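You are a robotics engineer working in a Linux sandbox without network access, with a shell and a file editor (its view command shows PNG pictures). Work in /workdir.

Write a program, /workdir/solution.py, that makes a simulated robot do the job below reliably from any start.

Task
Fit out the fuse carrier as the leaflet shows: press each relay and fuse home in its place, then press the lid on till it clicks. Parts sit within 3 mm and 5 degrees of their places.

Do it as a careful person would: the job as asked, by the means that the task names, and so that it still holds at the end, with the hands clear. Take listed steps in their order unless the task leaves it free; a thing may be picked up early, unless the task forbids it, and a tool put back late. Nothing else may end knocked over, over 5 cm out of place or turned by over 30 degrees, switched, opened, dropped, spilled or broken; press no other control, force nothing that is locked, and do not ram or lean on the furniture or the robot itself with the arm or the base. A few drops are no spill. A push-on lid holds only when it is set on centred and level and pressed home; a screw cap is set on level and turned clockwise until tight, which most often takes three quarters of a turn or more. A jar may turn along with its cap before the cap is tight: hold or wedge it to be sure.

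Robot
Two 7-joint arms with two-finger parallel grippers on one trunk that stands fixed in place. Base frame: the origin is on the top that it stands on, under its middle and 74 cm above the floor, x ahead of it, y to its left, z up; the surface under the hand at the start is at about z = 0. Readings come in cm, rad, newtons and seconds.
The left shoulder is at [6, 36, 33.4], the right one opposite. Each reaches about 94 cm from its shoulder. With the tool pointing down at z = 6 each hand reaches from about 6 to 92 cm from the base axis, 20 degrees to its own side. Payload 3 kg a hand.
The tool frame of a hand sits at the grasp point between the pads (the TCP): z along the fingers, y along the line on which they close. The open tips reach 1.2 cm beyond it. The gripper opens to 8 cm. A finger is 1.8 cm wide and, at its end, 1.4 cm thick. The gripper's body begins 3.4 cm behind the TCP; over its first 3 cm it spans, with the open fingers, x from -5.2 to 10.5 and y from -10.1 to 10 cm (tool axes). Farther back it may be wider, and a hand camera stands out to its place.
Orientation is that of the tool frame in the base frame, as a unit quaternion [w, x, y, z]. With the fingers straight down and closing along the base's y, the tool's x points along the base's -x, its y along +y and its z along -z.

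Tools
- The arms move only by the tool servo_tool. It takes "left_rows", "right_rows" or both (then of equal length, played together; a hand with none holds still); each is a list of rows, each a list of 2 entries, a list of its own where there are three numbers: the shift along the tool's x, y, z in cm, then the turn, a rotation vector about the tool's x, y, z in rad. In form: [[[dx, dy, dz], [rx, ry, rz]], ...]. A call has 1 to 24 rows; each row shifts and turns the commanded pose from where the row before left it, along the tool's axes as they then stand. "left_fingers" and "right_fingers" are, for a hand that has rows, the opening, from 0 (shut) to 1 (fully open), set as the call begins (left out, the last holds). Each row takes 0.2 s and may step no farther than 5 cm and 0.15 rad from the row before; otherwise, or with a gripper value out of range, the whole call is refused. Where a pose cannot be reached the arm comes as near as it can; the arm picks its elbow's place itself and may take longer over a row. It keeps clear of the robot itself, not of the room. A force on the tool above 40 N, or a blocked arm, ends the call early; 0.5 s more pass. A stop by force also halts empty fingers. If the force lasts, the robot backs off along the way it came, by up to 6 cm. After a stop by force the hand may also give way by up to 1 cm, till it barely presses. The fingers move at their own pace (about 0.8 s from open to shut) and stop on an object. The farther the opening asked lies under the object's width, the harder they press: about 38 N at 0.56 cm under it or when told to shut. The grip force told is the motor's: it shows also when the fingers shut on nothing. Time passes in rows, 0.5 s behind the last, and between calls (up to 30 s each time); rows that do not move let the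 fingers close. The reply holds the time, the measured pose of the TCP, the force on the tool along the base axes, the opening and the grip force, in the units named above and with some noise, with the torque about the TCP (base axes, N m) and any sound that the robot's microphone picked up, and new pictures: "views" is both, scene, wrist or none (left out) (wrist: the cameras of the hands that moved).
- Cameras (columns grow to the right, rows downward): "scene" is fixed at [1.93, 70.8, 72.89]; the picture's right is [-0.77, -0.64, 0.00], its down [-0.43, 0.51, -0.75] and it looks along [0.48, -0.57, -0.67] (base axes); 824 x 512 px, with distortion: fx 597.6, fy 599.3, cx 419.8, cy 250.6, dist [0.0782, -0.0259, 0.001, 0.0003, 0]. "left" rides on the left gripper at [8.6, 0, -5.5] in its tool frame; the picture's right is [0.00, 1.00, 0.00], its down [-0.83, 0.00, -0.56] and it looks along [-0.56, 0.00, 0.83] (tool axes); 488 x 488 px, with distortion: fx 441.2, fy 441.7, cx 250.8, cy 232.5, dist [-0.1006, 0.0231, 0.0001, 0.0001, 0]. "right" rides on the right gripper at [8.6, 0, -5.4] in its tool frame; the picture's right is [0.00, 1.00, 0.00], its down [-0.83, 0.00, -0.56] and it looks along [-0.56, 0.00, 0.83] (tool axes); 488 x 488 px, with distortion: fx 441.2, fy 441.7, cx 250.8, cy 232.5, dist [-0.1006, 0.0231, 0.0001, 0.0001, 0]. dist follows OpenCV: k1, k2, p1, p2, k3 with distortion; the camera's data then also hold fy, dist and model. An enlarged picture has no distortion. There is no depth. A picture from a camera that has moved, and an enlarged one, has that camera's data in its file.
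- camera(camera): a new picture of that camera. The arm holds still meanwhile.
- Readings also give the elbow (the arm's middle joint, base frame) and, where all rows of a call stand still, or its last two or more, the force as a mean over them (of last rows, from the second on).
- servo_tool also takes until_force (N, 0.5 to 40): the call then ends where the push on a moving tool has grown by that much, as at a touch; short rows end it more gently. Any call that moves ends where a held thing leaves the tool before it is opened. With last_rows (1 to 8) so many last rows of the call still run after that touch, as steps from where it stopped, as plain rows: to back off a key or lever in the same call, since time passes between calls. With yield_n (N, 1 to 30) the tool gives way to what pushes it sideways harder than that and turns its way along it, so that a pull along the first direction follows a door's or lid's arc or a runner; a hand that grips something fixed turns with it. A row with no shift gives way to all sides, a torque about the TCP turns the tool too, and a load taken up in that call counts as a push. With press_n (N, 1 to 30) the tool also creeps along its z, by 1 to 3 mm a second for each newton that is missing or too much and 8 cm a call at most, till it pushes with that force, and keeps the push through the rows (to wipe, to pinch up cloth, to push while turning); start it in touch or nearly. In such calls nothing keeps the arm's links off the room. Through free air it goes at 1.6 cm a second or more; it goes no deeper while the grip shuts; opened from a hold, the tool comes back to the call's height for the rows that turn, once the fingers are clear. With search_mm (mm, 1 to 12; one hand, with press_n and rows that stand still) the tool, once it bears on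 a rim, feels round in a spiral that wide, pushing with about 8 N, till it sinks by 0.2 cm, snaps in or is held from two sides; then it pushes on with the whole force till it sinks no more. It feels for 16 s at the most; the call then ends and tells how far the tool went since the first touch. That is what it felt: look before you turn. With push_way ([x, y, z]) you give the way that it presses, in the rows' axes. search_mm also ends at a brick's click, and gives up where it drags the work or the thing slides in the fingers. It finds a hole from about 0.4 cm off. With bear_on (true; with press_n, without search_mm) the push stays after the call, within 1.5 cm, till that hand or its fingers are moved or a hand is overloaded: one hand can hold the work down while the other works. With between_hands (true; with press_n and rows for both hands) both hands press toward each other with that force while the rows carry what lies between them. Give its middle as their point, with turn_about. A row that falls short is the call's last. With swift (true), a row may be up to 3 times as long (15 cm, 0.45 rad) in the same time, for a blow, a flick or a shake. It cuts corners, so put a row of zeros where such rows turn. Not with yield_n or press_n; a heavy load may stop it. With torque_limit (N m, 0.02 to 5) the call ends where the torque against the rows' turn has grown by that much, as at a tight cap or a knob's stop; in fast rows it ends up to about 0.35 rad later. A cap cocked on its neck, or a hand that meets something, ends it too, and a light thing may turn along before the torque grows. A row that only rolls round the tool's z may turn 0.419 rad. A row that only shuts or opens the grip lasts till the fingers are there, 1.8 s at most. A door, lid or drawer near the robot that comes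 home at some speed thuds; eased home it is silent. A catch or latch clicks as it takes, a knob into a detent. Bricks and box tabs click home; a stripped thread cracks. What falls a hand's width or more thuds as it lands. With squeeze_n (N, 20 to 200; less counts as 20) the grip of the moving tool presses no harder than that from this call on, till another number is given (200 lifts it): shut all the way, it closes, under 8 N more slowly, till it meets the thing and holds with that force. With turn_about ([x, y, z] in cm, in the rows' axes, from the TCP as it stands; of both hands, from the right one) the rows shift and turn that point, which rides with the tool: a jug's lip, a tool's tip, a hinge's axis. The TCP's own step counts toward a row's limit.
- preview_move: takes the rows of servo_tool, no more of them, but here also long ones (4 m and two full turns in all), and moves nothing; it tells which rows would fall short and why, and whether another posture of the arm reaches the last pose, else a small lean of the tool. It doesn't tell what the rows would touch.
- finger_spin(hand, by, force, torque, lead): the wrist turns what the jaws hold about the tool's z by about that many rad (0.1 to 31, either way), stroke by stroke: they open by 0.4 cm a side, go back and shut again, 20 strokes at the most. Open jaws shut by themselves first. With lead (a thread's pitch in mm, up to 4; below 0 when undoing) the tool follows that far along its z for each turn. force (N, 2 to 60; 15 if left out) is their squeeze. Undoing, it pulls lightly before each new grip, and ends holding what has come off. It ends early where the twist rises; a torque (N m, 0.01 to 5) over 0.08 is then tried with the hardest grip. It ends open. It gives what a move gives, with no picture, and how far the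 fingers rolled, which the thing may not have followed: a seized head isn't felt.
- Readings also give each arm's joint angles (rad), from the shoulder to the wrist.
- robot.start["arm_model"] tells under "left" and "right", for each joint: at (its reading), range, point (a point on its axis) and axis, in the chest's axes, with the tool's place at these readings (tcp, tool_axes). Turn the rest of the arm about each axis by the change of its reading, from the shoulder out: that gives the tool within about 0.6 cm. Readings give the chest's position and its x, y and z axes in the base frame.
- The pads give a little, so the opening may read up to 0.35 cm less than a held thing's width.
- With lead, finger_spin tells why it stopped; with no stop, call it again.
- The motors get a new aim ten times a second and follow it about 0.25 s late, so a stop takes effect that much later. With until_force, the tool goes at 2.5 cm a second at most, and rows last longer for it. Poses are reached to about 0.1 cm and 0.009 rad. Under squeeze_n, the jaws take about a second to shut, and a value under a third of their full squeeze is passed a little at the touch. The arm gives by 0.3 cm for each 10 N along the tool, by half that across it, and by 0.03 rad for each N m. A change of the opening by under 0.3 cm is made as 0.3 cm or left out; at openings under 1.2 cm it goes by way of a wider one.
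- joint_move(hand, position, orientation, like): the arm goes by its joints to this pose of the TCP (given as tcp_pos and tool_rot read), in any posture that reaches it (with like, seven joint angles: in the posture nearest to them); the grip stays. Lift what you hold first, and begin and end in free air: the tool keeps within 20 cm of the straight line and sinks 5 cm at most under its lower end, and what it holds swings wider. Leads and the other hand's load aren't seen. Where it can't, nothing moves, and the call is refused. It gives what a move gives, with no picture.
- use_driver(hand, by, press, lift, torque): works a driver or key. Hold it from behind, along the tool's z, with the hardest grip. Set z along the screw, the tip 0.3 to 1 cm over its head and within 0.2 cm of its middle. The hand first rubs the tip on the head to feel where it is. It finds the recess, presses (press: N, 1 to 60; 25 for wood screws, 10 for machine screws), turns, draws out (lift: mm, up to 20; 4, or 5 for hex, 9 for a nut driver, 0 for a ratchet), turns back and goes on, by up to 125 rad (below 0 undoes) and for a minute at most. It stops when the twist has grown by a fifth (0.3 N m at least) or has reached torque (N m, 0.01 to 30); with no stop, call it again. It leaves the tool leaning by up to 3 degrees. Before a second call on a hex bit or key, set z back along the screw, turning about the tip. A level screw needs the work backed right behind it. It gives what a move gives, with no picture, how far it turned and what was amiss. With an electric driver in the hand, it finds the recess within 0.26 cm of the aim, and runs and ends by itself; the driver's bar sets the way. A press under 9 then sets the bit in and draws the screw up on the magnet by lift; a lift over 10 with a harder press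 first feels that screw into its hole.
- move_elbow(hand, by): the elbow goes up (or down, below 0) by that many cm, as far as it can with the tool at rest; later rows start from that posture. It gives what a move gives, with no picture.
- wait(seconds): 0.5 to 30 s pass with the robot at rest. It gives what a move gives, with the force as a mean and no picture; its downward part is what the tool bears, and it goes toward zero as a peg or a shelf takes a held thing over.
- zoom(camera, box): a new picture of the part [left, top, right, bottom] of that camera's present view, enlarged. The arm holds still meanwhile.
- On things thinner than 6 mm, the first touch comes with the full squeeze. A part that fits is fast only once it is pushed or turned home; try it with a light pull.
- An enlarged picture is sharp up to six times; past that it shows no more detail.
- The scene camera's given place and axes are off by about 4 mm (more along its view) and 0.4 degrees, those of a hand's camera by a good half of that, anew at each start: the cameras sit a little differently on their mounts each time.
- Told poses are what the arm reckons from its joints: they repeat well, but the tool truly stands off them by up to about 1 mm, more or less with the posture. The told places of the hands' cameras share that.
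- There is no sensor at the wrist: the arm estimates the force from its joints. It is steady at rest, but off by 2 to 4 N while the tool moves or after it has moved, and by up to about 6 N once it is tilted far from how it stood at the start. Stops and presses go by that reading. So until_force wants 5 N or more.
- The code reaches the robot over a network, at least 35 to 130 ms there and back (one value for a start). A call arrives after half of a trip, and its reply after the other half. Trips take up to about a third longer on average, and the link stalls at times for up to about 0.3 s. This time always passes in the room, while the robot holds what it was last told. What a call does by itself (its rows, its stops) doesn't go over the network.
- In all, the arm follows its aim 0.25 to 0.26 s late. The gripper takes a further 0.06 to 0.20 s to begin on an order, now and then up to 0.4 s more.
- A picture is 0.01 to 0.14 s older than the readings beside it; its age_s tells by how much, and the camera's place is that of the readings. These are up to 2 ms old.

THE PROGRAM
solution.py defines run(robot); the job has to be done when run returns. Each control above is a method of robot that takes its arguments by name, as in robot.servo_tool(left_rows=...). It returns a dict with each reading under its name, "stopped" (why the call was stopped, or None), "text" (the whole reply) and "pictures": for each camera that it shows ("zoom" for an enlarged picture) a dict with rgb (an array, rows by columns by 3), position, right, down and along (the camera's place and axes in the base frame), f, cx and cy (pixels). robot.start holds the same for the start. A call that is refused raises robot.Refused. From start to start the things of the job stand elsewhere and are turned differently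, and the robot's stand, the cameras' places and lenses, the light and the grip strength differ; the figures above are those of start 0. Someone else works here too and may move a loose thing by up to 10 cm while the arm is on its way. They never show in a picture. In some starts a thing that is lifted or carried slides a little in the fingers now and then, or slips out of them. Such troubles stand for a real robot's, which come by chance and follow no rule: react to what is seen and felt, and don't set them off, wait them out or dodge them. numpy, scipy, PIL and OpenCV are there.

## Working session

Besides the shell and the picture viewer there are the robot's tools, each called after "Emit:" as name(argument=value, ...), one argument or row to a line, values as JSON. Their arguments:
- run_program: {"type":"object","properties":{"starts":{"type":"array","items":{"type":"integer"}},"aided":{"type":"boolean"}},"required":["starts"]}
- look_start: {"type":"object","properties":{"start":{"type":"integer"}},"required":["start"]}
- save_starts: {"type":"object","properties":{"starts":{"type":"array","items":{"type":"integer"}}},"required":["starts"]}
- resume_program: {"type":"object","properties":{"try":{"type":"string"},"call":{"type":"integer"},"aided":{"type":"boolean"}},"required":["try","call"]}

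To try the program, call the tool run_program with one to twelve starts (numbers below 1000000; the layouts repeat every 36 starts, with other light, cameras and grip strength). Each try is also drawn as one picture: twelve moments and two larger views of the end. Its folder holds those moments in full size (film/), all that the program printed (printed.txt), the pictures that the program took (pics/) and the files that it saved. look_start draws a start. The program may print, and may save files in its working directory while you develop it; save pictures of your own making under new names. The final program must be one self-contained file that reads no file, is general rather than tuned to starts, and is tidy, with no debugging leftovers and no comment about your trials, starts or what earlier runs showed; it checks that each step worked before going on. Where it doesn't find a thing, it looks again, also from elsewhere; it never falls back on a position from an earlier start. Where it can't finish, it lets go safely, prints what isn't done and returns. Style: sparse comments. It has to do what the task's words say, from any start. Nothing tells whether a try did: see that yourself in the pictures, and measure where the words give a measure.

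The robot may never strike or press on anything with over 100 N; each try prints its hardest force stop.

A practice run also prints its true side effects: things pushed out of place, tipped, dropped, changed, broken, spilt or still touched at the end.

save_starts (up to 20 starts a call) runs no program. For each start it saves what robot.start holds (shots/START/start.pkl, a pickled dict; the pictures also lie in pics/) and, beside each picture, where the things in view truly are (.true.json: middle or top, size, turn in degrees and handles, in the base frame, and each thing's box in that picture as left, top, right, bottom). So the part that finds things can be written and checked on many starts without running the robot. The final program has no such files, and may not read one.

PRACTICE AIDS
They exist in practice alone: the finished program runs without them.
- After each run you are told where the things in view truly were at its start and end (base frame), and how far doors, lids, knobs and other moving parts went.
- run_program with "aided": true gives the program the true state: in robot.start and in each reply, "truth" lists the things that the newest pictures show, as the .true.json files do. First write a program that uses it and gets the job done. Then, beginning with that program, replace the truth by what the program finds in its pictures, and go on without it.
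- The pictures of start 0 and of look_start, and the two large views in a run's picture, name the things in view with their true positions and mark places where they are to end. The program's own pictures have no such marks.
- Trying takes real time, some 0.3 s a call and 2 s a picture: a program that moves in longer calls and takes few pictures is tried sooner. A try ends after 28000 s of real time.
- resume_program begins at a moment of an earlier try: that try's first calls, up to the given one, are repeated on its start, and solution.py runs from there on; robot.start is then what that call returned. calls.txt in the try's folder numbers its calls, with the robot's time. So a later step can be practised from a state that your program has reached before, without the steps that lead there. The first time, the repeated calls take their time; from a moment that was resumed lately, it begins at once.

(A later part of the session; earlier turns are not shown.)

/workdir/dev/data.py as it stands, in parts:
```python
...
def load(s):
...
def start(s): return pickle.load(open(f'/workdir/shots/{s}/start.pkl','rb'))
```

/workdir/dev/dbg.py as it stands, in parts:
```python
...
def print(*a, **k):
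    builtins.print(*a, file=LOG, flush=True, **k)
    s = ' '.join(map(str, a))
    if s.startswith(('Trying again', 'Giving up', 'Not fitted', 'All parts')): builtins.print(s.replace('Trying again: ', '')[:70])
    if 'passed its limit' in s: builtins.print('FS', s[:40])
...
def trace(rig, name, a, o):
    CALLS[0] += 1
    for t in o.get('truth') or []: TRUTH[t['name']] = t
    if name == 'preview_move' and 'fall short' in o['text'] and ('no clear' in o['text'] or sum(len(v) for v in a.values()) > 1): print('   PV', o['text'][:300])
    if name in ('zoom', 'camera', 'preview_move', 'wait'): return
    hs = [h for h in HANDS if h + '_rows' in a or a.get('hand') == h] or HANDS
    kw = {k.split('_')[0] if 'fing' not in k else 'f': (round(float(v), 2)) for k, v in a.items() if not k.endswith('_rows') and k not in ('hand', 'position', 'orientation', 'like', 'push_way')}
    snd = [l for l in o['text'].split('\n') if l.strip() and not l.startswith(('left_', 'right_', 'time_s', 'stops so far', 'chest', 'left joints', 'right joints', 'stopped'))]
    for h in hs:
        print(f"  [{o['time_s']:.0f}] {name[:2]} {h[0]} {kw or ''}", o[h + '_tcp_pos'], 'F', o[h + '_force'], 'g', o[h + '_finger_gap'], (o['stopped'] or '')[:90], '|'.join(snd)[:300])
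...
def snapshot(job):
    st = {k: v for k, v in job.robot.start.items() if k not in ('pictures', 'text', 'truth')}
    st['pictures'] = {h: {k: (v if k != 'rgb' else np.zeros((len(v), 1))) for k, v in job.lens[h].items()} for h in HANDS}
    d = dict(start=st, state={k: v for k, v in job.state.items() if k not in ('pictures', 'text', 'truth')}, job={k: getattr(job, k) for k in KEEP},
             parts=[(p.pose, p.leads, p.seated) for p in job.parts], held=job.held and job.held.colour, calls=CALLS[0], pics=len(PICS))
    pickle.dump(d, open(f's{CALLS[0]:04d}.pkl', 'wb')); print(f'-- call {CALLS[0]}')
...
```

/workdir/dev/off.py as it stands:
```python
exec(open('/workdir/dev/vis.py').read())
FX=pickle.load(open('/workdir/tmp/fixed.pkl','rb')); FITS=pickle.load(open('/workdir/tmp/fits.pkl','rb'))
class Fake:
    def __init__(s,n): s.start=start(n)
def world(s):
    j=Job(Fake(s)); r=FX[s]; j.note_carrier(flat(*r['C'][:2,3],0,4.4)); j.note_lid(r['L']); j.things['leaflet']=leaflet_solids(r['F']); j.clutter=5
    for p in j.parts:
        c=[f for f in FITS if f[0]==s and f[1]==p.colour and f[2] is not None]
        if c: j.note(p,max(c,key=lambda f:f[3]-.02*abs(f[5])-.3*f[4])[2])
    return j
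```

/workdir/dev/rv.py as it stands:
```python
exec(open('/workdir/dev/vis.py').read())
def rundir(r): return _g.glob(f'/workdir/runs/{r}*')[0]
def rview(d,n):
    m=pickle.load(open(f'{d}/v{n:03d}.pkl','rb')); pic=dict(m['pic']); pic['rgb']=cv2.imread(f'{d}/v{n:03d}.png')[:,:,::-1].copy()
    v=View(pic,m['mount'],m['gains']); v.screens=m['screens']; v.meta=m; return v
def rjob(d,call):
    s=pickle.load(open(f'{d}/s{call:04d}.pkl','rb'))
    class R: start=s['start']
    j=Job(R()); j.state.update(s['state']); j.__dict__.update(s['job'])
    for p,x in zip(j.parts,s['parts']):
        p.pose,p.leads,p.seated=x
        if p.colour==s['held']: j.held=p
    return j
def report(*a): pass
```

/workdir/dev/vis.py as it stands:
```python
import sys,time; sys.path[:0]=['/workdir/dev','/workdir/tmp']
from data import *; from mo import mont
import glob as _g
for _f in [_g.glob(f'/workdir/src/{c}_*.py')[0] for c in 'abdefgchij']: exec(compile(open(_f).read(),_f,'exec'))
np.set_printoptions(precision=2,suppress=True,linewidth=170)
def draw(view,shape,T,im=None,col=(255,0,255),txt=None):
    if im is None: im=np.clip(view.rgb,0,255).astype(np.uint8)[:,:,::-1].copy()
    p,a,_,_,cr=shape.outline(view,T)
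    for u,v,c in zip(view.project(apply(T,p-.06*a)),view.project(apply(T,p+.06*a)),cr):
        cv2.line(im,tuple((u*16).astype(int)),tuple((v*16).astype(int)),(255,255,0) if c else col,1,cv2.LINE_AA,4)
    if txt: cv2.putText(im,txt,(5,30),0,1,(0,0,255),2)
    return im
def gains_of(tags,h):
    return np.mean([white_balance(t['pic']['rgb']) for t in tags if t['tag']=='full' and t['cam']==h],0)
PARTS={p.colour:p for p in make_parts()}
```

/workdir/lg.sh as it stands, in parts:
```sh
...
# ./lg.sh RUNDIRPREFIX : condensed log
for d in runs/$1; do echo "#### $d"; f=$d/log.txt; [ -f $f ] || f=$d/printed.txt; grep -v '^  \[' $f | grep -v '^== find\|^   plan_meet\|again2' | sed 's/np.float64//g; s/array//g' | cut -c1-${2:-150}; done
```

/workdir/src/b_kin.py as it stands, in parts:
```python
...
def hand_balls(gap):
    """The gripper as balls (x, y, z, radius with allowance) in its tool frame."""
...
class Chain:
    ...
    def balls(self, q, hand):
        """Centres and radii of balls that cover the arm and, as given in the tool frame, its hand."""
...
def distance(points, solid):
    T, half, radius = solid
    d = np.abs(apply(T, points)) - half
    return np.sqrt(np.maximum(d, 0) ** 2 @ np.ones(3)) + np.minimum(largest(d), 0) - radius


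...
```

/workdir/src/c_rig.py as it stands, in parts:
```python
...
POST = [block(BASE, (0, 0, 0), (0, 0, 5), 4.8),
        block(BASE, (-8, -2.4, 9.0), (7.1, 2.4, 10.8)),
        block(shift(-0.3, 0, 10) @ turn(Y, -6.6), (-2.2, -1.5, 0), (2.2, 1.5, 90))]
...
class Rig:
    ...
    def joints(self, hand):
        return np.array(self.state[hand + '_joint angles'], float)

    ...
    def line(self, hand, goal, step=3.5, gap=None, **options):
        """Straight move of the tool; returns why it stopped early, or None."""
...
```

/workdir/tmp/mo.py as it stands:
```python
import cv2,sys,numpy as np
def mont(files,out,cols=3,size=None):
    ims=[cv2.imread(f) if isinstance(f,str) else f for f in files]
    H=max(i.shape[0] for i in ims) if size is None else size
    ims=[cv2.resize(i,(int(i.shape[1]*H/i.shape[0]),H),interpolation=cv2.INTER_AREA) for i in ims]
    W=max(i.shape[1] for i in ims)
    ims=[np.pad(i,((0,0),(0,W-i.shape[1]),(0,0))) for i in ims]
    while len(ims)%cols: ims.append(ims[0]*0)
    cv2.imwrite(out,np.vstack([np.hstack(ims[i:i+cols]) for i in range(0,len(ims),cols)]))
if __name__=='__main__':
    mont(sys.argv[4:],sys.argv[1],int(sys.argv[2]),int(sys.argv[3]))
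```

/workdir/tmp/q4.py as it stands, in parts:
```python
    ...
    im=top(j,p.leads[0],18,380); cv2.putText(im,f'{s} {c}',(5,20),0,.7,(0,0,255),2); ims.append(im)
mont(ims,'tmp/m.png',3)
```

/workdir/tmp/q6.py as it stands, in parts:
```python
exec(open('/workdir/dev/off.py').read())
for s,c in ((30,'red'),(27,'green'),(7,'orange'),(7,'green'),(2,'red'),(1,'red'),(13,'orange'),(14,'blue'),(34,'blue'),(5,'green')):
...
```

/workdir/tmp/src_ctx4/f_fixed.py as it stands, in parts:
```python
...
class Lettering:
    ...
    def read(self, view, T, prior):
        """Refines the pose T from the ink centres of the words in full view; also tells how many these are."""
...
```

Emit:
run_program(
  starts=[2,5,9,30,27,7,4,6,8,10,14,34],
  aided=true,
)

```text
start 2: the program ran to its end; ended at 836 s after 674 calls; force stops 0; side effects: none; picture: runs/028_start2/film.png
truly, at the start (base frame, cm): green fan relay middle [14.3, 4.7, 1.4], turned -93.0 degrees; yellow fuel relay middle [29.9, 18.7, 1.4], turned -86.0 degrees; grey horn relay middle [0.7, 18.1, 1.4], turned 128.0 degrees; red maxi fuse middle [16.2, -14.1, 0.4], turned -146.0 degrees; blue maxi fuse middle [32.5, -40.2, 0.4], turned 122.0 degrees; orange maxi fuse middle [28.6, -11.7, 0.9], turned 83.0 degrees; fuse carrier lid middle [36.6, -24.2, 3.1], turned -22.0 degrees; leaflet middle [48.8, 13.0, 13.3], turned -73.0 degrees
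truly, at the end (base frame, cm): fuse carrier lid middle [25.0, -2.0, 6.2], turned -90.0 degrees
the right hand did not close squarely on the grey HORN relay
the grey HORN relay is not where it was
the grey HORN relay is not where it was
the left arm could not travel: no clear way
All parts are home and the lid has clicked shut.

start 5: the program ran to its end; ended at 742 s after 591 calls; force stops 0; side effects: none; picture: runs/028_start5/film.png
truly, at the start (base frame, cm): green fan relay middle [27.8, 3.2, 1.9], turned 150.0 degrees; yellow fuel relay middle [41.6, 8.8, 1.4], turned -132.0 degrees; grey horn relay middle [33.7, 13.7, 1.4], turned -32.0 degrees; red maxi fuse middle [12.2, -14.9, 0.4], turned 173.0 degrees; blue maxi fuse middle [28.6, -21.3, 0.4], turned 40.0 degrees; orange maxi fuse middle [12.9, -25.5, 0.4], turned -114.0 degrees; fuse carrier lid middle [42.8, -33.7, 3.1], turned 163.0 degrees; leaflet middle [57.0, 1.9, 13.3], turned -85.0 degrees
truly, at the end (base frame, cm): fuse carrier lid middle [30.0, -7.0, 6.2], turned -90.0 degrees
the yellow FUEL relay is not where it was
the left arm could not travel: the left arm did not arrive (stopped (l
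the red 50 A fuse has slipped out
All parts are home and the lid has clicked shut.

start 9: the program ran to its end; ended at 755 s after 599 calls; force stops 0; side effects: none; picture: runs/028_start9/film.png
truly, at the start (base frame, cm): green fan relay middle [17.9, 10.1, 1.4], turned -162.0 degrees; yellow fuel relay middle [13.4, -7.0, 1.4], turned 139.0 degrees; grey horn relay middle [6.3, 15.8, 1.4], turned 163.0 degrees; red maxi fuse middle [15.5, -24.6, 0.4], turned 51.0 degrees; blue maxi fuse middle [32.6, 4.8, 0.6], turned -40.0 degrees; orange maxi fuse middle [17.2, -40.8, 0.4], turned -22.0 degrees; fuse carrier lid middle [48.9, -29.0, 3.1], turned 143.0 degrees; leaflet middle [52.3, 5.2, 13.3], turned -105.0 degrees
truly, at the end (base frame, cm): fuse carrier lid middle [30.0, -7.0, 6.2], turned 90.0 degrees
the right arm could not travel: the right arm did not arrive (stopped 
the lid has slipped out
All parts are home and the lid has clicked shut.

start 30: the program ran to its end; ended at 747 s after 600 calls; force stops 0; side effects: none; picture: runs/028_start30/film.png
truly, at the start (base frame, cm): green fan relay middle [28.3, 14.1, 1.4], turned 66.0 degrees; yellow fuel relay middle [7.5, 15.8, 1.4], turned -47.0 degrees; grey horn relay middle [10.7, 22.3, 1.4], turned 30.0 degrees; blue maxi fuse middle [11.0, -17.8, 0.4], turned 142.0 degrees; orange maxi fuse middle [11.2, -5.6, 0.4], turned -1.0 degrees; fuse carrier lid middle [41.9, -22.9, 3.1], turned 7.0 degrees; leaflet middle [50.8, 12.4, 13.3], turned -77.0 degrees
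truly, at the end (base frame, cm): fuse carrier lid middle [25.0, -2.0, 6.2], turned -90.0 degrees
All parts are home and the lid has clicked shut.

start 27: the program ran to its end; ended at 1178 s after 872 calls; force stops 3, the hardest at 40 N; side effects: none; picture: runs/028_start27/film.png
truly, at the start (base frame, cm): green fan relay middle [9.5, 24.9, 1.4], turned -10.0 degrees; yellow fuel relay middle [10.7, -9.3, 1.4], turned -149.0 degrees; grey horn relay middle [19.9, 9.2, 1.9], turned 77.0 degrees; blue maxi fuse middle [1.7, -14.7, 0.4], turned 90.0 degrees; fuse carrier lid middle [42.4, -29.8, 3.1], turned -11.0 degrees; leaflet middle [48.2, 11.0, 13.3], turned -89.0 degrees
truly, at the end (base frame, cm): fuse carrier lid middle [25.0, -2.0, 6.2], turned 90.0 degrees
the yellow FUEL relay did not find its socket
FS   [134] se l  [27.13, -1.96, 8.56] F [0.
the blue 60 A fuse did not find its socket
the blue 60 A fuse did not find its socket
FS   [548] se l {'press': 12.0} [22.35, -2.
the blue 60 A fuse did not find its socket
the blue 60 A fuse did not find its socket
the left arm could not travel: no clear way
the left arm could not travel: the left arm did not arrive (stopped (l
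the blue 60 A fuse has slipped out
the right arm has no posture for that place
the left arm could not travel: the left arm did not arrive (stopped (l
the blue 60 A fuse has slipped out
FS   [795] se r {'press': 6.0} [21.12, 10.0
All parts are home and the lid has clicked shut.

start 7: the program ran to its end; ended at 25 s after 21 calls; force stops 1, the hardest at 87 N; side effects: none; picture: runs/028_start7/film.png
truly, at the start (base frame, cm): green fan relay middle [12.5, -20.2, 1.8], turned -180.0 degrees; yellow fuel relay middle [24.1, 7.6, 1.4], turned -9.0 degrees; grey horn relay middle [25.5, 2.0, 1.4], turned -106.0 degrees; red maxi fuse middle [23.7, -28.7, 0.4], turned 31.0 degrees; blue maxi fuse middle [6.2, -10.1, 0.4], turned 60.0 degrees; orange maxi fuse middle [1.7, -19.4, 0.4], turned 124.0 degrees; fuse carrier lid middle [36.4, -44.1, 3.1], turned -39.0 degrees; leaflet middle [43.7, -2.5, 13.3], turned -105.0 degrees
truly, at the end (base frame, cm): green fan relay middle [12.5, -20.2, 1.8], turned -180.0 degrees; yellow fuel relay middle [24.1, 7.6, 1.4], turned -9.0 degrees; grey horn relay middle [25.5, 2.0, 1.4], turned -106.0 degrees; red maxi fuse middle [23.7, -28.7, 0.4], turned 31.0 degrees; blue maxi fuse middle [6.2, -10.1, 0.4], turned 60.0 degrees; orange maxi fuse middle [1.7, -19.4, 0.4], turned 124.0 degrees; fuse carrier lid middle [36.4, -44.1, 3.1], turned -39.0 degrees
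FS   [23] jo r  [49.46, -32.71, 41.65] F [-
Giving up: the right arm could not travel: the right arm did not arriv
FS Giving up: the right arm could not trave
Not fitted: yellow FUEL relay, green FAN relay, grey HORN relay, blue

start 4: the program ran to its end; ended at 823 s after 703 calls; force stops 1, the hardest at 51 N; side effects: none; picture: runs/028_start4/film.png
truly, at the start (base frame, cm): green fan relay middle [10.8, 17.1, 1.4], turned 153.0 degrees; yellow fuel relay middle [10.1, 0.5, 1.4], turned -113.0 degrees; grey horn relay middle [31.6, 18.1, 1.4], turned -79.0 degrees; red maxi fuse middle [13.7, -13.1, 0.4], turned -109.0 degrees; blue maxi fuse middle [47.1, -17.3, 0.4], turned -133.0 degrees; orange maxi fuse middle [2.6, -19.1, 0.4], turned 169.0 degrees; fuse carrier lid middle [27.7, -25.1, 3.1], turned -80.0 degrees; leaflet middle [45.9, 19.0, 13.3], turned -93.0 degrees
truly, at the end (base frame, cm): fuse carrier lid middle [25.0, 3.0, 6.2], turned 90.0 degrees
the grey HORN relay is not where it was
the grey HORN relay is not where it was
the grey HORN relay is not where it was
the grey HORN relay is not where it was
the right hand did not close squarely on the grey HORN relay
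the left hand did not close squarely on the grey HORN relay
FS   [749] se l {'press': 27.9} [22.22, -1.
the lid has slipped out
All parts are home and the lid has clicked shut.

start 6: the program ran to its end; ended at 651 s after 557 calls; force stops 0; side effects: none; picture: runs/028_start6/film.png
truly, at the start (base frame, cm): green fan relay middle [41.4, 7.4, 1.4], turned 85.0 degrees; yellow fuel relay middle [39.8, -1.5, 1.4], turned 134.0 degrees; grey horn relay middle [11.3, 18.7, 1.4], turned 9.0 degrees; red maxi fuse middle [42.2, -13.8, 0.4], turned -127.0 degrees; blue maxi fuse middle [48.2, -32.4, 0.4], turned 72.0 degrees; fuse carrier lid middle [33.5, -34.2, 3.1], turned -87.0 degrees; leaflet middle [57.7, -5.3, 13.3], turned -84.0 degrees
truly, at the end (base frame, cm): fuse carrier lid middle [30.0, -7.0, 6.2], turned -90.0 degrees
the grey HORN relay is not where it was
All parts are home and the lid has clicked shut.

start 8: the program ran to its end; ended at 609 s after 511 calls; force stops 0; side effects: none; picture: runs/028_start8/film.png
truly, at the start (base frame, cm): green fan relay middle [13.6, -9.7, 1.4], turned 122.0 degrees; yellow fuel relay middle [38.5, 34.1, 1.4], turned -43.0 degrees; grey horn relay middle [10.9, 16.5, 1.4], turned -60.0 degrees; red maxi fuse middle [15.4, -15.2, 0.4], turned 28.0 degrees; blue maxi fuse middle [13.3, -0.4, 0.4], turned 127.0 degrees; orange maxi fuse middle [21.4, -12.4, 0.4], turned 88.0 degrees; fuse carrier lid middle [41.1, -31.2, 3.1], turned -71.0 degrees; leaflet middle [54.8, 4.7, 13.3], turned -94.0 degrees
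truly, at the end (base frame, cm): fuse carrier lid middle [30.0, -2.0, 6.2], turned -90.0 degrees
the yellow FUEL relay is not where it was
All parts are home and the lid has clicked shut.

start 10: the program ran to its end; ended at 617 s after 513 calls; force stops 0; side effects: none; picture: runs/028_start10/film.png
truly, at the start (base frame, cm): green fan relay middle [39.7, 22.8, 1.4], turned -176.0 degrees; yellow fuel relay middle [42.3, -6.6, 1.4], turned 170.0 degrees; grey horn relay middle [28.8, 12.6, 1.9], turned -25.0 degrees; blue maxi fuse middle [14.3, -2.8, 0.4], turned 122.0 degrees; fuse carrier lid middle [39.5, -26.2, 3.1], turned 20.0 degrees; leaflet middle [57.7, 14.4, 13.3], turned -91.0 degrees
truly, at the end (base frame, cm): fuse carrier lid middle [30.0, 3.0, 6.2], turned 90.0 degrees; drive gear middle [25.0, -101.0, 3.7], turned -77.0 degrees
All parts are home and the lid has clicked shut.

start 14: the program ran to its end; ended at 732 s after 597 calls; force stops 0; side effects: none; picture: runs/028_start14/film.png
truly, at the start (base frame, cm): green fan relay middle [7.3, 11.3, 1.4], turned 57.0 degrees; yellow fuel relay middle [11.7, 2.5, 1.4], turned 143.0 degrees; grey horn relay middle [33.4, 42.8, 1.4], turned -60.0 degrees; red maxi fuse middle [31.2, -17.4, 0.4], turned 149.0 degrees; blue maxi fuse middle [41.0, 0.9, 0.4], turned -60.0 degrees; fuse carrier lid middle [46.9, -20.1, 3.1], turned 179.0 degrees; leaflet middle [55.7, 13.6, 13.3], turned -96.0 degrees
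truly, at the end (base frame, cm): fuse carrier lid middle [30.0, 3.0, 6.2], turned 90.0 degrees; drive gear middle [25.0, -101.0, 3.7], turned -77.0 degrees
the yellow FUEL relay is not where it was
the grey HORN relay is not where it was
All parts are home and the lid has clicked shut.

start 34: the program ran to its end; ended at 1352 s after 1082 calls; force stops 3, the hardest at 76 N; side effects: none; picture: runs/028_start34/film.png
truly, at the start (base frame, cm): green fan relay middle [17.2, -4.5, 1.7], turned -180.0 degrees; yellow fuel relay middle [8.8, 22.9, 1.4], turned -121.0 degrees; grey horn relay middle [21.3, 16.4, 2.5], turned -134.0 degrees; red maxi fuse middle [11.6, -12.6, 0.4], turned 16.0 degrees; blue maxi fuse middle [32.7, -6.1, 0.7], turned -166.0 degrees; orange maxi fuse middle [11.5, -3.4, 0.4], turned 34.0 degrees; fuse carrier lid middle [31.6, -43.7, 3.1], turned 127.0 degrees; leaflet middle [51.4, -1.8, 13.3], turned -105.0 degrees
truly, at the end (base frame, cm): fuse carrier lid middle [25.0, -7.0, 6.2], turned -90.0 degrees
the right hand fell short by 7.0 cm (stopped in row 2 (right hand): th
FS   [61] jo r  [15.63, 22.48, 2.82] F [-3.
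the right arm could not travel: the right arm did not arrive (stopped 
FS Trying again: the right arm could not tr
the grey HORN relay is not where it was
the right hand did not close squarely on the grey HORN relay
the grey HORN relay is not where it was
the grey HORN relay is not where it was
the grey HORN relay is not where it was
the grey HORN relay is not where it was
the grey HORN relay is not where it was
the grey HORN relay is not where it was
the grey HORN relay is not where it was
the grey HORN relay is not where it was
the grey HORN relay is not where it was
the grey HORN relay is not where it was
the grey HORN relay is not where it was
FS   [943] se r {'press': 4.0} [32.29, -3.6
FS   [970] se l {'press': 7.9} [32.79, -3.7
the left arm has no posture for that place
the right hand did not close squarely on the handle of the lid
All parts are home and the lid has clicked shut.
```

```bash
cd /workdir; cut -c1-400 runs/028_start7/log.txt; python - <<'X'
import pickle
s=pickle.load(open('/workdir/shots/7/start.pkl','rb'))
for k,v in s.items():
    if 'tcp' in k or 'joint' in k or 'elbow' in k or 'rot' in k: print(k,v)
X
ls runs/028_start7/film; cut -c1-260 runs/028_start7/calls.txt | head -24
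```

```text
== survey
  [1] se l {'f': 0.8} [48.43, -2.83, 39.97] F [0.9, 0.3, -0.8] g 6.4  
  [2] se r {'f': 0.8} [41.44, -52.59, 40.0] F [-1.2, -0.6, 0.3] g 6.4  
  [6] jo r  [32.76, -69.75, 34.31] F [-3.5, -0.4, 1.2] g 6.4  
  [10] jo l  [42.05, 6.08, 39.14] F [1.0, -2.1, 0.6] g 6.4  
  [11] se l {'f': 0.0} [42.04, 6.08, 39.13] F [0.9, -1.9, 0.5] g 0.0  
  [14] jo l  [24.01, 20.05, 39.08] F [1.3, -1.2, -0.3] g 0.0  
  [16] jo l  [38.97, 39.03, 39.14] F [0.6, -2.0, -0.6] g 0.0  
  [20] jo l  [32.78, 69.69, 34.29] F [0.5, -0.1, -0.7] g 0.0  
  [23] jo r  [49.46, -32.71, 41.65] F [-1.8, 0.0, 1.9] g 6.4 stopped (right hand): the force on the tool passed its limit at 87 N (the readings are fro the right wrist leant on something, up to 155 N|hardest press of base, trunk or arm so far: 68 N
Giving up: the right arm could not travel: the right arm did not arrive (stopped (right hand): the force on the tool passed its limit at 87 N (the readings are from after the stop); the commanded pose is now the measured one)
  [25] jo r  [32.84, -69.66, 34.32] F [-3.4, -0.6, -0.6] g 6.4  the right wrist leant on something, up to 13 N|hardest press of base, trunk or arm so far: 68 N
Not fitted: yellow FUEL relay, green FAN relay, grey HORN relay, blue 60 A fuse, red 50 A fuse, orange 40 A fuse, lid
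left_tcp_pos [48.45, -2.83, 35.53]
left_tool_rot [0.001, 0.0, 1.0, 0.0]
left_joint angles [0.667, 0.066, 0.077, 1.925, -0.007, 1.148, 0.745]
left_elbow [13.69, 29.09, 64.39]
right_tcp_pos [41.47, -52.59, 36.24]
right_tool_rot [0.001, 0.0, 1.0, 0.0]
right_joint angles [-0.429, -0.506, -0.009, 2.496, -0.003, 1.15, -0.433]
right_elbow [-1.41, -32.7, 64.98]
00_0s.png
01_0s.png
02_6s.png
03_6s.png
04_11s.png
05_11s.png
06_16s.png
07_16s.png
08_23s.png
09_23s.png
10_25s.png
11_25s.png
1 1.1 s servo_tool
2 2.3 s servo_tool
3 2.3 s preview_move
4 5.7 s joint_move
5 5.7 s preview_move
6 9.5 s joint_move
7 9.6 s zoom
8 11.0 s servo_tool
9 11.1 s zoom
10 11.2 s preview_move
11 14.0 s joint_move
12 14.1 s zoom
13 14.2 s preview_move
14 16.4 s joint_move
15 16.4 s zoom
16 16.5 s preview_move
17 20.5 s joint_move
18 20.5 s preview_move
19 22.8 s joint_move
20 22.9 s preview_move
21 25.2 s joint_move
```

View /workdir/runs/028_start7/film.png

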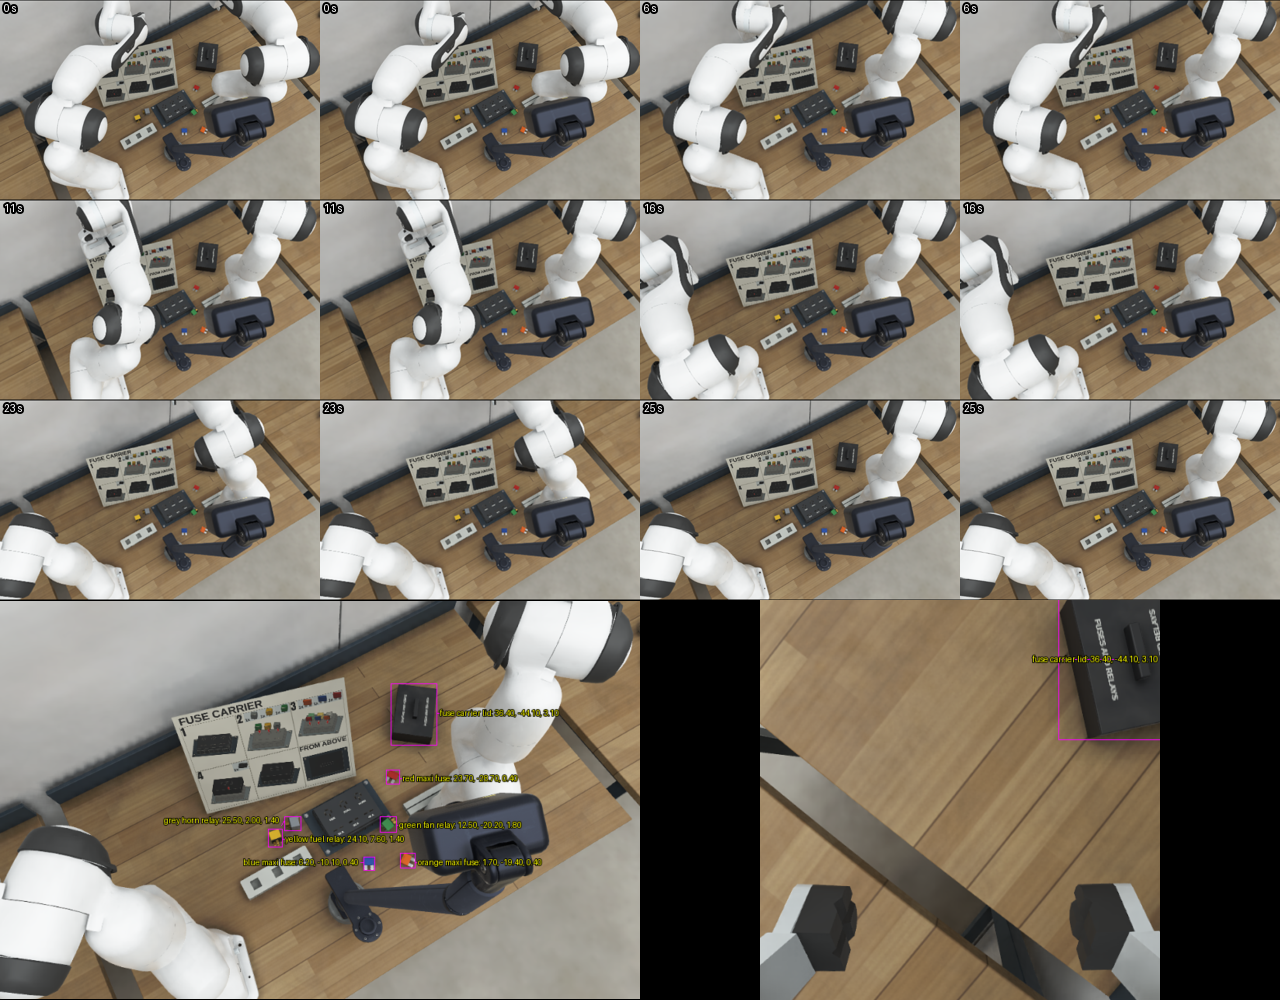

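```bash
cd /workdir; cat > tmp/w1.py <<'X'
exec(open('/workdir/dev/off.py').read())
print([(s,*FX[s]['C'][:2,3].round().astype(int).tolist()) for s in range(36)])
ims=[]
for s in (7,0,9,34,27,14):
    pic=start(s)['pictures']['scene']; m=json.load(open(f'shots/{s}/pics/000_scene.json'))
    X_,Y_=np.meshgrid(np.arange(90,-30,-.25),np.arange(90,-90,-.25),indexing='ij'); P=np.c_[X_.ravel(),Y_.ravel(),0*X_.ravel()]-pic['position']
    L=np.c_[P@pic['right'],P@pic['down'],P@pic['along']]
    K=np.array([[pic['f'],0,pic['cx']],[0,pic['fy'],pic['cy']],[0,0,1]])
    uv=cv2.projectPoints(L,np.zeros(3),np.zeros(3),K,np.array(pic['dist']))[0].reshape(*X_.shape,2).astype(np.float32)
    uv[(L[:,2]<1).reshape(X_.shape)|(np.hypot(L[:,0],L[:,1])>L[:,2]*1.0).reshape(X_.shape)]=-5
    im=cv2.remap(pic['rgb'][:,:,::-1].copy(),uv[...,0],uv[...,1],cv2.INTER_LINEAR)
    for x in range(-20,90,10): cv2.line(im,(0,(90-x)*4),(720,(90-x)*4),(0,255,255),1); cv2.putText(im,str(x),(0,(90-x)*4),0,.5,(0,255,255))
    cv2.putText(im,f"{s} cx {FX[s]['C'][0,3]:.0f}",(300,470),0,.8,(0,0,255),2); ims.append(im)
cv2.imwrite('tmp/m.png',np.vstack([np.hstack(ims[i:i+2]) for i in (0,2,4)]))
X
sed -i '1a import json' tmp/w1.py; python tmp/w1.py
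```

```text
[(0, 30, 3), (1, 30, 3), (2, 25, -2), (3, 25, -12), (4, 25, 3), (5, 30, -7), (6, 30, -7), (7, 20, -12), (8, 30, -2), (9, 30, -7), (10, 30, 3), (11, 30, -7), (12, 30, 3), (13, 30, 3), (14, 30, 3), (15, 30, 3), (16, 30, 13), (17, 30, 3), (18, 30, -7), (19, 30, 3), (20, 25, -2), (21, 25, -2), (22, 30, -7), (23, 30, -7), (24, 30, -17), (25, 25, -7), (26, 30, 13), (27, 25, -2), (28, 30, 3), (29, 30, 3), (30, 25, -2), (31, 30, -7), (32, 30, 13), (33, 25, -7), (34, 25, -7), (35, 30, 3)]
```

View /workdir/tmp/m.png

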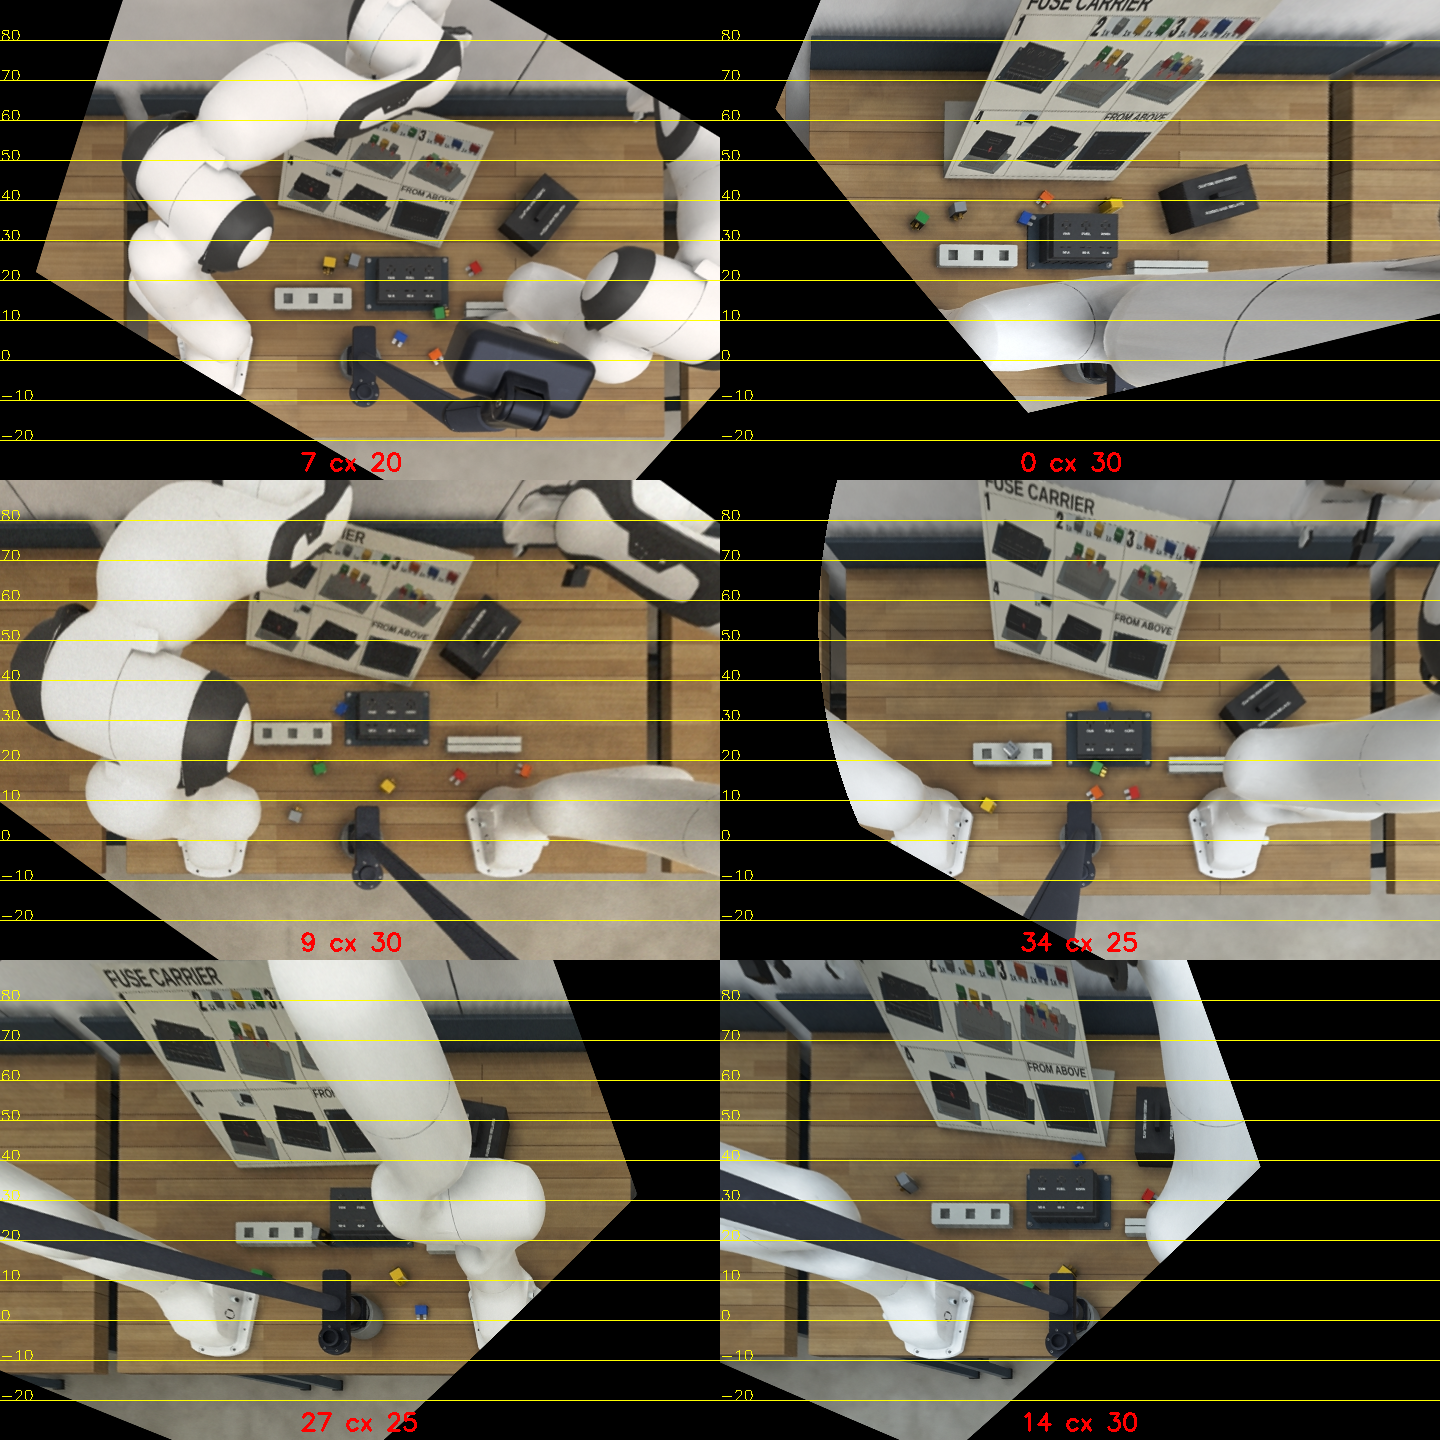

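```bash
cd /workdir; sed -n '14,60p' runs/028_start34/log.txt | sed 's/np.float64//g; s/array//g' | cut -c1-330; grep -l "leant\|hardest press" runs/02*/log.txt runs/02*/printed.txt; grep -h "leant\|hardest press" runs/028_start34/log.txt | cut -c1-300 | head
```

```text
  [30] jo r  [39.1, -39.16, 39.25] F [1.5, -0.8, -1.2] g 0.0  head pan, tilt: [-0.487, 1.161]
-- call 29
== find yellow FUEL relay
  [39] jo r  [11.85, 16.59, 32.25] F [0.3, 0.7, -0.9] g 0.0  head pan, tilt: [-0.487, 1.161]
   #9 examine yellow r0.75 [ 8.97 22.95  1.38] tilt 90 | err [ 0.17  0.05 -0.02] tilt 90
== pick_up yellow FUEL relay
   plan_pick 1.3s ('right', (6.2), ([ 8.71, 22.08,  2.63]), 23, (4.4))
  [44] se r {'f': 0.55} [11.85, 16.59, 32.24] F [0.0, 0.6, -0.9] g 4.37  head pan, tilt: [-0.487, 1.161]
  [47] jo r  [15.05, 15.48, 20.19] F [-0.5, 0.1, -0.9] g 4.37  head pan, tilt: [-0.487, 1.161]
  [48] jo r  [8.68, 22.1, 9.67] F [0.0, -0.5, -1.2] g 4.37  head pan, tilt: [-0.487, 1.161]
   #10 again yellow r0.80 [ 8.95 22.98  1.33] tilt 90 | err [ 0.15  0.08 -0.07] tilt 90
   #10 again2 yellow r0.80 [ 8.95 22.96  1.35] tilt 90 | err [ 0.15  0.06 -0.05] tilt 90
   plan_pick 0.7s ('right', (5.8), ([ 8.55, 22.09,  2.11]), 22, (4.4))
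  [51] se r {'f': 0.55} [8.21, 19.34, 9.08] F [-0.1, 0.0, -1.1] g 4.37  head pan, tilt: [-0.487, 1.161]
  [55] se r {'until': 10.0} [8.43, 22.1, 2.06] F [-0.4, 0.4, 0.2] g 4.37  the right forearm leant on something, up to 9 N|head pan, tilt: [-0.487, 1.161]
  [56] se r {'f': 0.0} [8.43, 22.1, 2.08] F [-0.1, 0.5, 1.1] g 2.81  head pan, tilt: [-0.487, 1.161]
  [57] se r  [8.38, 21.82, 2.55] F [-0.4, -0.6, -1.5] g 2.81 stopped in row 2 (right hand): the arm was blocked (arm near the robot's body); the comman head pan, tilt: [-0.487, 1.161]
Trying again: the right hand fell short by 7.0 cm (stopped in row 2 (right hand): the arm was blocked (arm near the robot's body); the commanded pose is now the measured one)
-- call 44
   #11 held yellow r0.55 [ 8.66 22.8   1.42] tilt 76 | err [ 0.06  0.1  -0.38] tilt 89 | slid [-0.03  0.55 -0.04] [14.31 -0.18  0.2 ]
== put_down yellow FUEL relay
   plan_put_down 1.1s 
  [61] jo r  [15.63, 22.48, 2.82] F [-3.1, -1.3, 0.8] g 2.81 stopped (right hand): the force on the tool passed its limit at 76 N (the readings are fro head pan, tilt: [-0.487, 1.161]
Trying again: the right arm could not travel: the right arm did not arrive (stopped (right hand): the force on the tool passed its limit at 76 N (the readings are from after the stop); the commanded pose is now the measured one)
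-- call 49
   #12 held yellow r0.78 [16.01 23.76  1.79] tilt 82 | err [ 0.21  0.36 -0.41] tilt 92 | slid [ 0.01 -0.04 -0.26] [-2.32 -0.    0.44]
== put_down yellow FUEL relay
   plan_put_down 0.7s 
  [64] jo r  [25.58, 22.92, 15.09] F [-0.1, 1.1, -0.7] g 2.81  head pan, tilt: [-0.487, 1.161]
  [65] jo r  [35.55, 23.37, 9.37] F [-0.2, 1.0, 0.8] g 2.81  head pan, tilt: [-0.487, 1.161]
  [69] se r {'until': 7.0} [35.65, 23.3, 2.32] F [0.0, -0.2, 0.3] g 2.81  head pan, tilt: [-0.487, 1.161]
  [70] se r {'f': 0.54} [35.65, 23.3, 2.32] F [0.1, -0.4, 0.7] g 4.29  head pan, tilt: [-0.487, 1.161]
  [71] se r  [35.6, 23.24, 9.45] F [-1.1, 0.6, 0.0] g 4.29  head pan, tilt: [-0.487, 1.161]
-- call 59
== find yellow FUEL relay
  [74] jo r  [33.78, 22.53, 21.24] F [0.7, 0.5, -1.3] g 4.29  head pan, tilt: [-0.487, 1.161]
  [75] se r {'f': 0.0} [33.8, 22.55, 21.2] F [0.6, 0.5, -1.4] g 0.0  head pan, tilt: [-0.487, 1.161]
   #14 examine yellow r0.84 [36.26 24.24  1.39] tilt 90 | err [ 0.06 -0.06 -0.01] tilt 90
== pick_up yellow FUEL relay
   plan_pick 0.8s ('right', (1.2), ([36.08, 23.87,  1.96]), 20, (4.4))
  [78] se r {'f': 0.55} [33.8, 22.55, 21.19] F [0.8, 0.6, -1.3] g 4.41  head pan, tilt: [-0.487, 1.161]
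  [84] jo r  [37.16, 26.13, 8.98] F [-0.5, -0.3, -2.1] g 4.41  head pan, tilt: [-0.487, 1.161]
   #15 again yellow r0.80 [36.19 24.23  1.29] tilt 90 | err [-0.01 -0.07 -0.11] tilt 90
   #15 again2 yellow r0.80 [36.2  24.25  1.31] tilt 90 | err [ 0.   -0.05 -0.09] tilt 90
   plan_pick 0.3s ('right', (0.9), ([35.99, 23.83,  1.84]), 15, (4.4))
  [85] se r {'f': 0.55} [36.9, 25.48, 8.88] F [0.5, 0.8, -1.7] g 4.41  head pan, tilt: [-0.487, 1.161]
  [88] se r {'until': 10.0} [35.95, 23.91, 1.8] F [0.3, -0.3, -0.4] g 4.41  head pan, tilt: [-0.487, 1.161]
runs/028_start30/log.txt
runs/028_start34/log.txt
runs/028_start7/log.txt
  [55] se r {'until': 10.0} [8.43, 22.1, 2.06] F [-0.4, 0.4, 0.2] g 4.37  the right forearm leant on something, up to 9 N|head pan, tilt: [-0.487, 1.161]
```

```bash
cd /workdir; grep -h "leant\|hardest press" runs/028_start30/log.txt | cut -c1-300; cat > tmp/w2.py <<'X'
exec(open('/workdir/dev/rv.py').read())
for s in range(36):
    st=start(s); print(s,np.round(st['pictures']['scene']['position']),[ (k,v) for k,v in st.items() if 'head' in k], end=' | ')
print()
j=rjob(rundir('028_start34'),44); q=j.joints('right'); print(q)
c,r=j.chain['right'].balls(q,hand_balls(2.8))
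for i in list(range(13))+list(range(len(r)-6,len(r))): print(i,c[0,i],r[i],[round(float(distance(c[0,i],s)-r[i]),1) for s in POST])
X
python tmp/w2.py; python tmp/mo.py tmp/m.png 2 512 shots/7/pics/000_scene.png shots/34/pics/000_scene.png runs/028_start34/film/0[1-2]*.png; ls runs/028_start34/film
```

```text
  [269] se r {'press': 9.9} [11.51, 14.66, 4.27] F [-2.9, 2.9, 5.7] g 0.0  the right forearm leant on something, up to 21 N
  [270] se r  [11.2, 14.54, 10.76] F [-2.0, 0.4, 0.8] g 0.0  the right forearm leant on something, up to 20 N
0 [ 2. 71. 73.] [] | 1 [-28. -57. 124.] [] | 2 [-35.  27.  83.] [] | 3 [-22.  37.  70.] [] | 4 [-122. -142.  106.] [] | 5 [-13.  31.  77.] [] | 6 [-34.  35.  72.] [] | 7 [-18.  17. 136.] [] | 8 [ -0. -20. 104.] [] | 9 [ -2.  21. 106.] [] | 10 [-52. 172. 123.] [] | 11 [-18.  17.  85.] [] | 12 [  6. -68.  72.] [] | 13 [-5. 57. 77.] [] | 14 [-29. -36.  88.] [] | 15 [  1.  -0. 111.] [] | 16 [  9. -67.  69.] [] | 17 [-16. -43.  86.] [] | 18 [-27.  21.  85.] [] | 19 [ -7.   9. 142.] [] | 20 [ -4.   5. 102.] [] | 21 [ -2.   8. 106.] [] | 22 [ -6.   6. 107.] [] | 23 [-10.  -0.  89.] [('head pan, tilt', [-0.017, 1.107])] | 24 [-18.  11. 141.] [] | 25 [-10.  36.  85.] [] | 26 [-33. -72.  95.] [] | 27 [-30. -54.  86.] [] | 28 [-82. -83. 133.] [] | 29 [-29. -35.  86.] [] | 30 [-25.  31.  84.] [] | 31 [ -3.   1. 101.] [] | 32 [ -7. -34.  87.] [] | 33 [ -4.  -9. 106.] [] | 34 [-11.  -3.  89.] [('head pan, tilt', [-0.487, 1.161])] | 35 [  1.  16. 107.] [] | 
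[ 1.61  0.64 -0.16  2.25 -0.51 -0.13  0.75]
0 [  5.42 -22.32  51.89] 7.0 [40.4, 38.7, 15.4]
1 [  1.29 -10.18  53.48] 7.0 [37.8, 36.4, 2.7]
2 [ 11.21 -11.05  54.44] 7.0 [40.1, 37.7, 10.2]
3 [ 7.71 -0.57 47.99] 7.0 [31.9, 30.2, 3.1]
4 [ 8.51  1.16 41.25] 7.0 [25.5, 23.5, 3.1]
5 [ 4.39  0.72 33.37] 5.0 [18.9, 17.6, 0.1]
6 [14.23  5.07 35.66] 5.0 [24.4, 21.0, 10.6]
7 [ 3.51  1.92 25.26] 5.0 [10.9, 9.5, -1.6]
8 [16.93  7.84 28.38] 5.0 [20.1, 15.9, 13.2]
9 [ 4.43  3.9  17.57] 6.0 [3.1, 0.9, -1.9]
10 [17.85  9.82 20.69] 6.0 [14.9, 10.4, 13.0]
11 [11.14  6.86 19.13] 6.5 [8.0, 3.8, 5.0]
12 [ 9.19 10.58 20.46] 6.0 [10.1, 6.8, 6.4]
125 [13.97 15.76 12.88] 2.7 [15.0, 12.5, 16.1]
126 [ 1.54 19.5  13.59] 2.7 [13.9, 14.6, 15.3]
127 [ 7.67 17.08 14.63] 5.2 [11.1, 10.0, 11.6]
128 [ 7.45 15.63 18.35] 5.2 [11.9, 10.0, 10.3]
129 [ 7.22 14.18 22.07] 5.2 [13.3, 11.1, 9.1]
130 [ 7.05 13.09 24.86] 5.2 [14.8, 12.5, 8.2]
00_0s.png
01_51s.png
02_89s.png
03_144s.png
04_228s.png
05_317s.png
06_487s.png
07_639s.png
08_788s.png
09_973s.png
10_1140s.png
11_1352s.png
```

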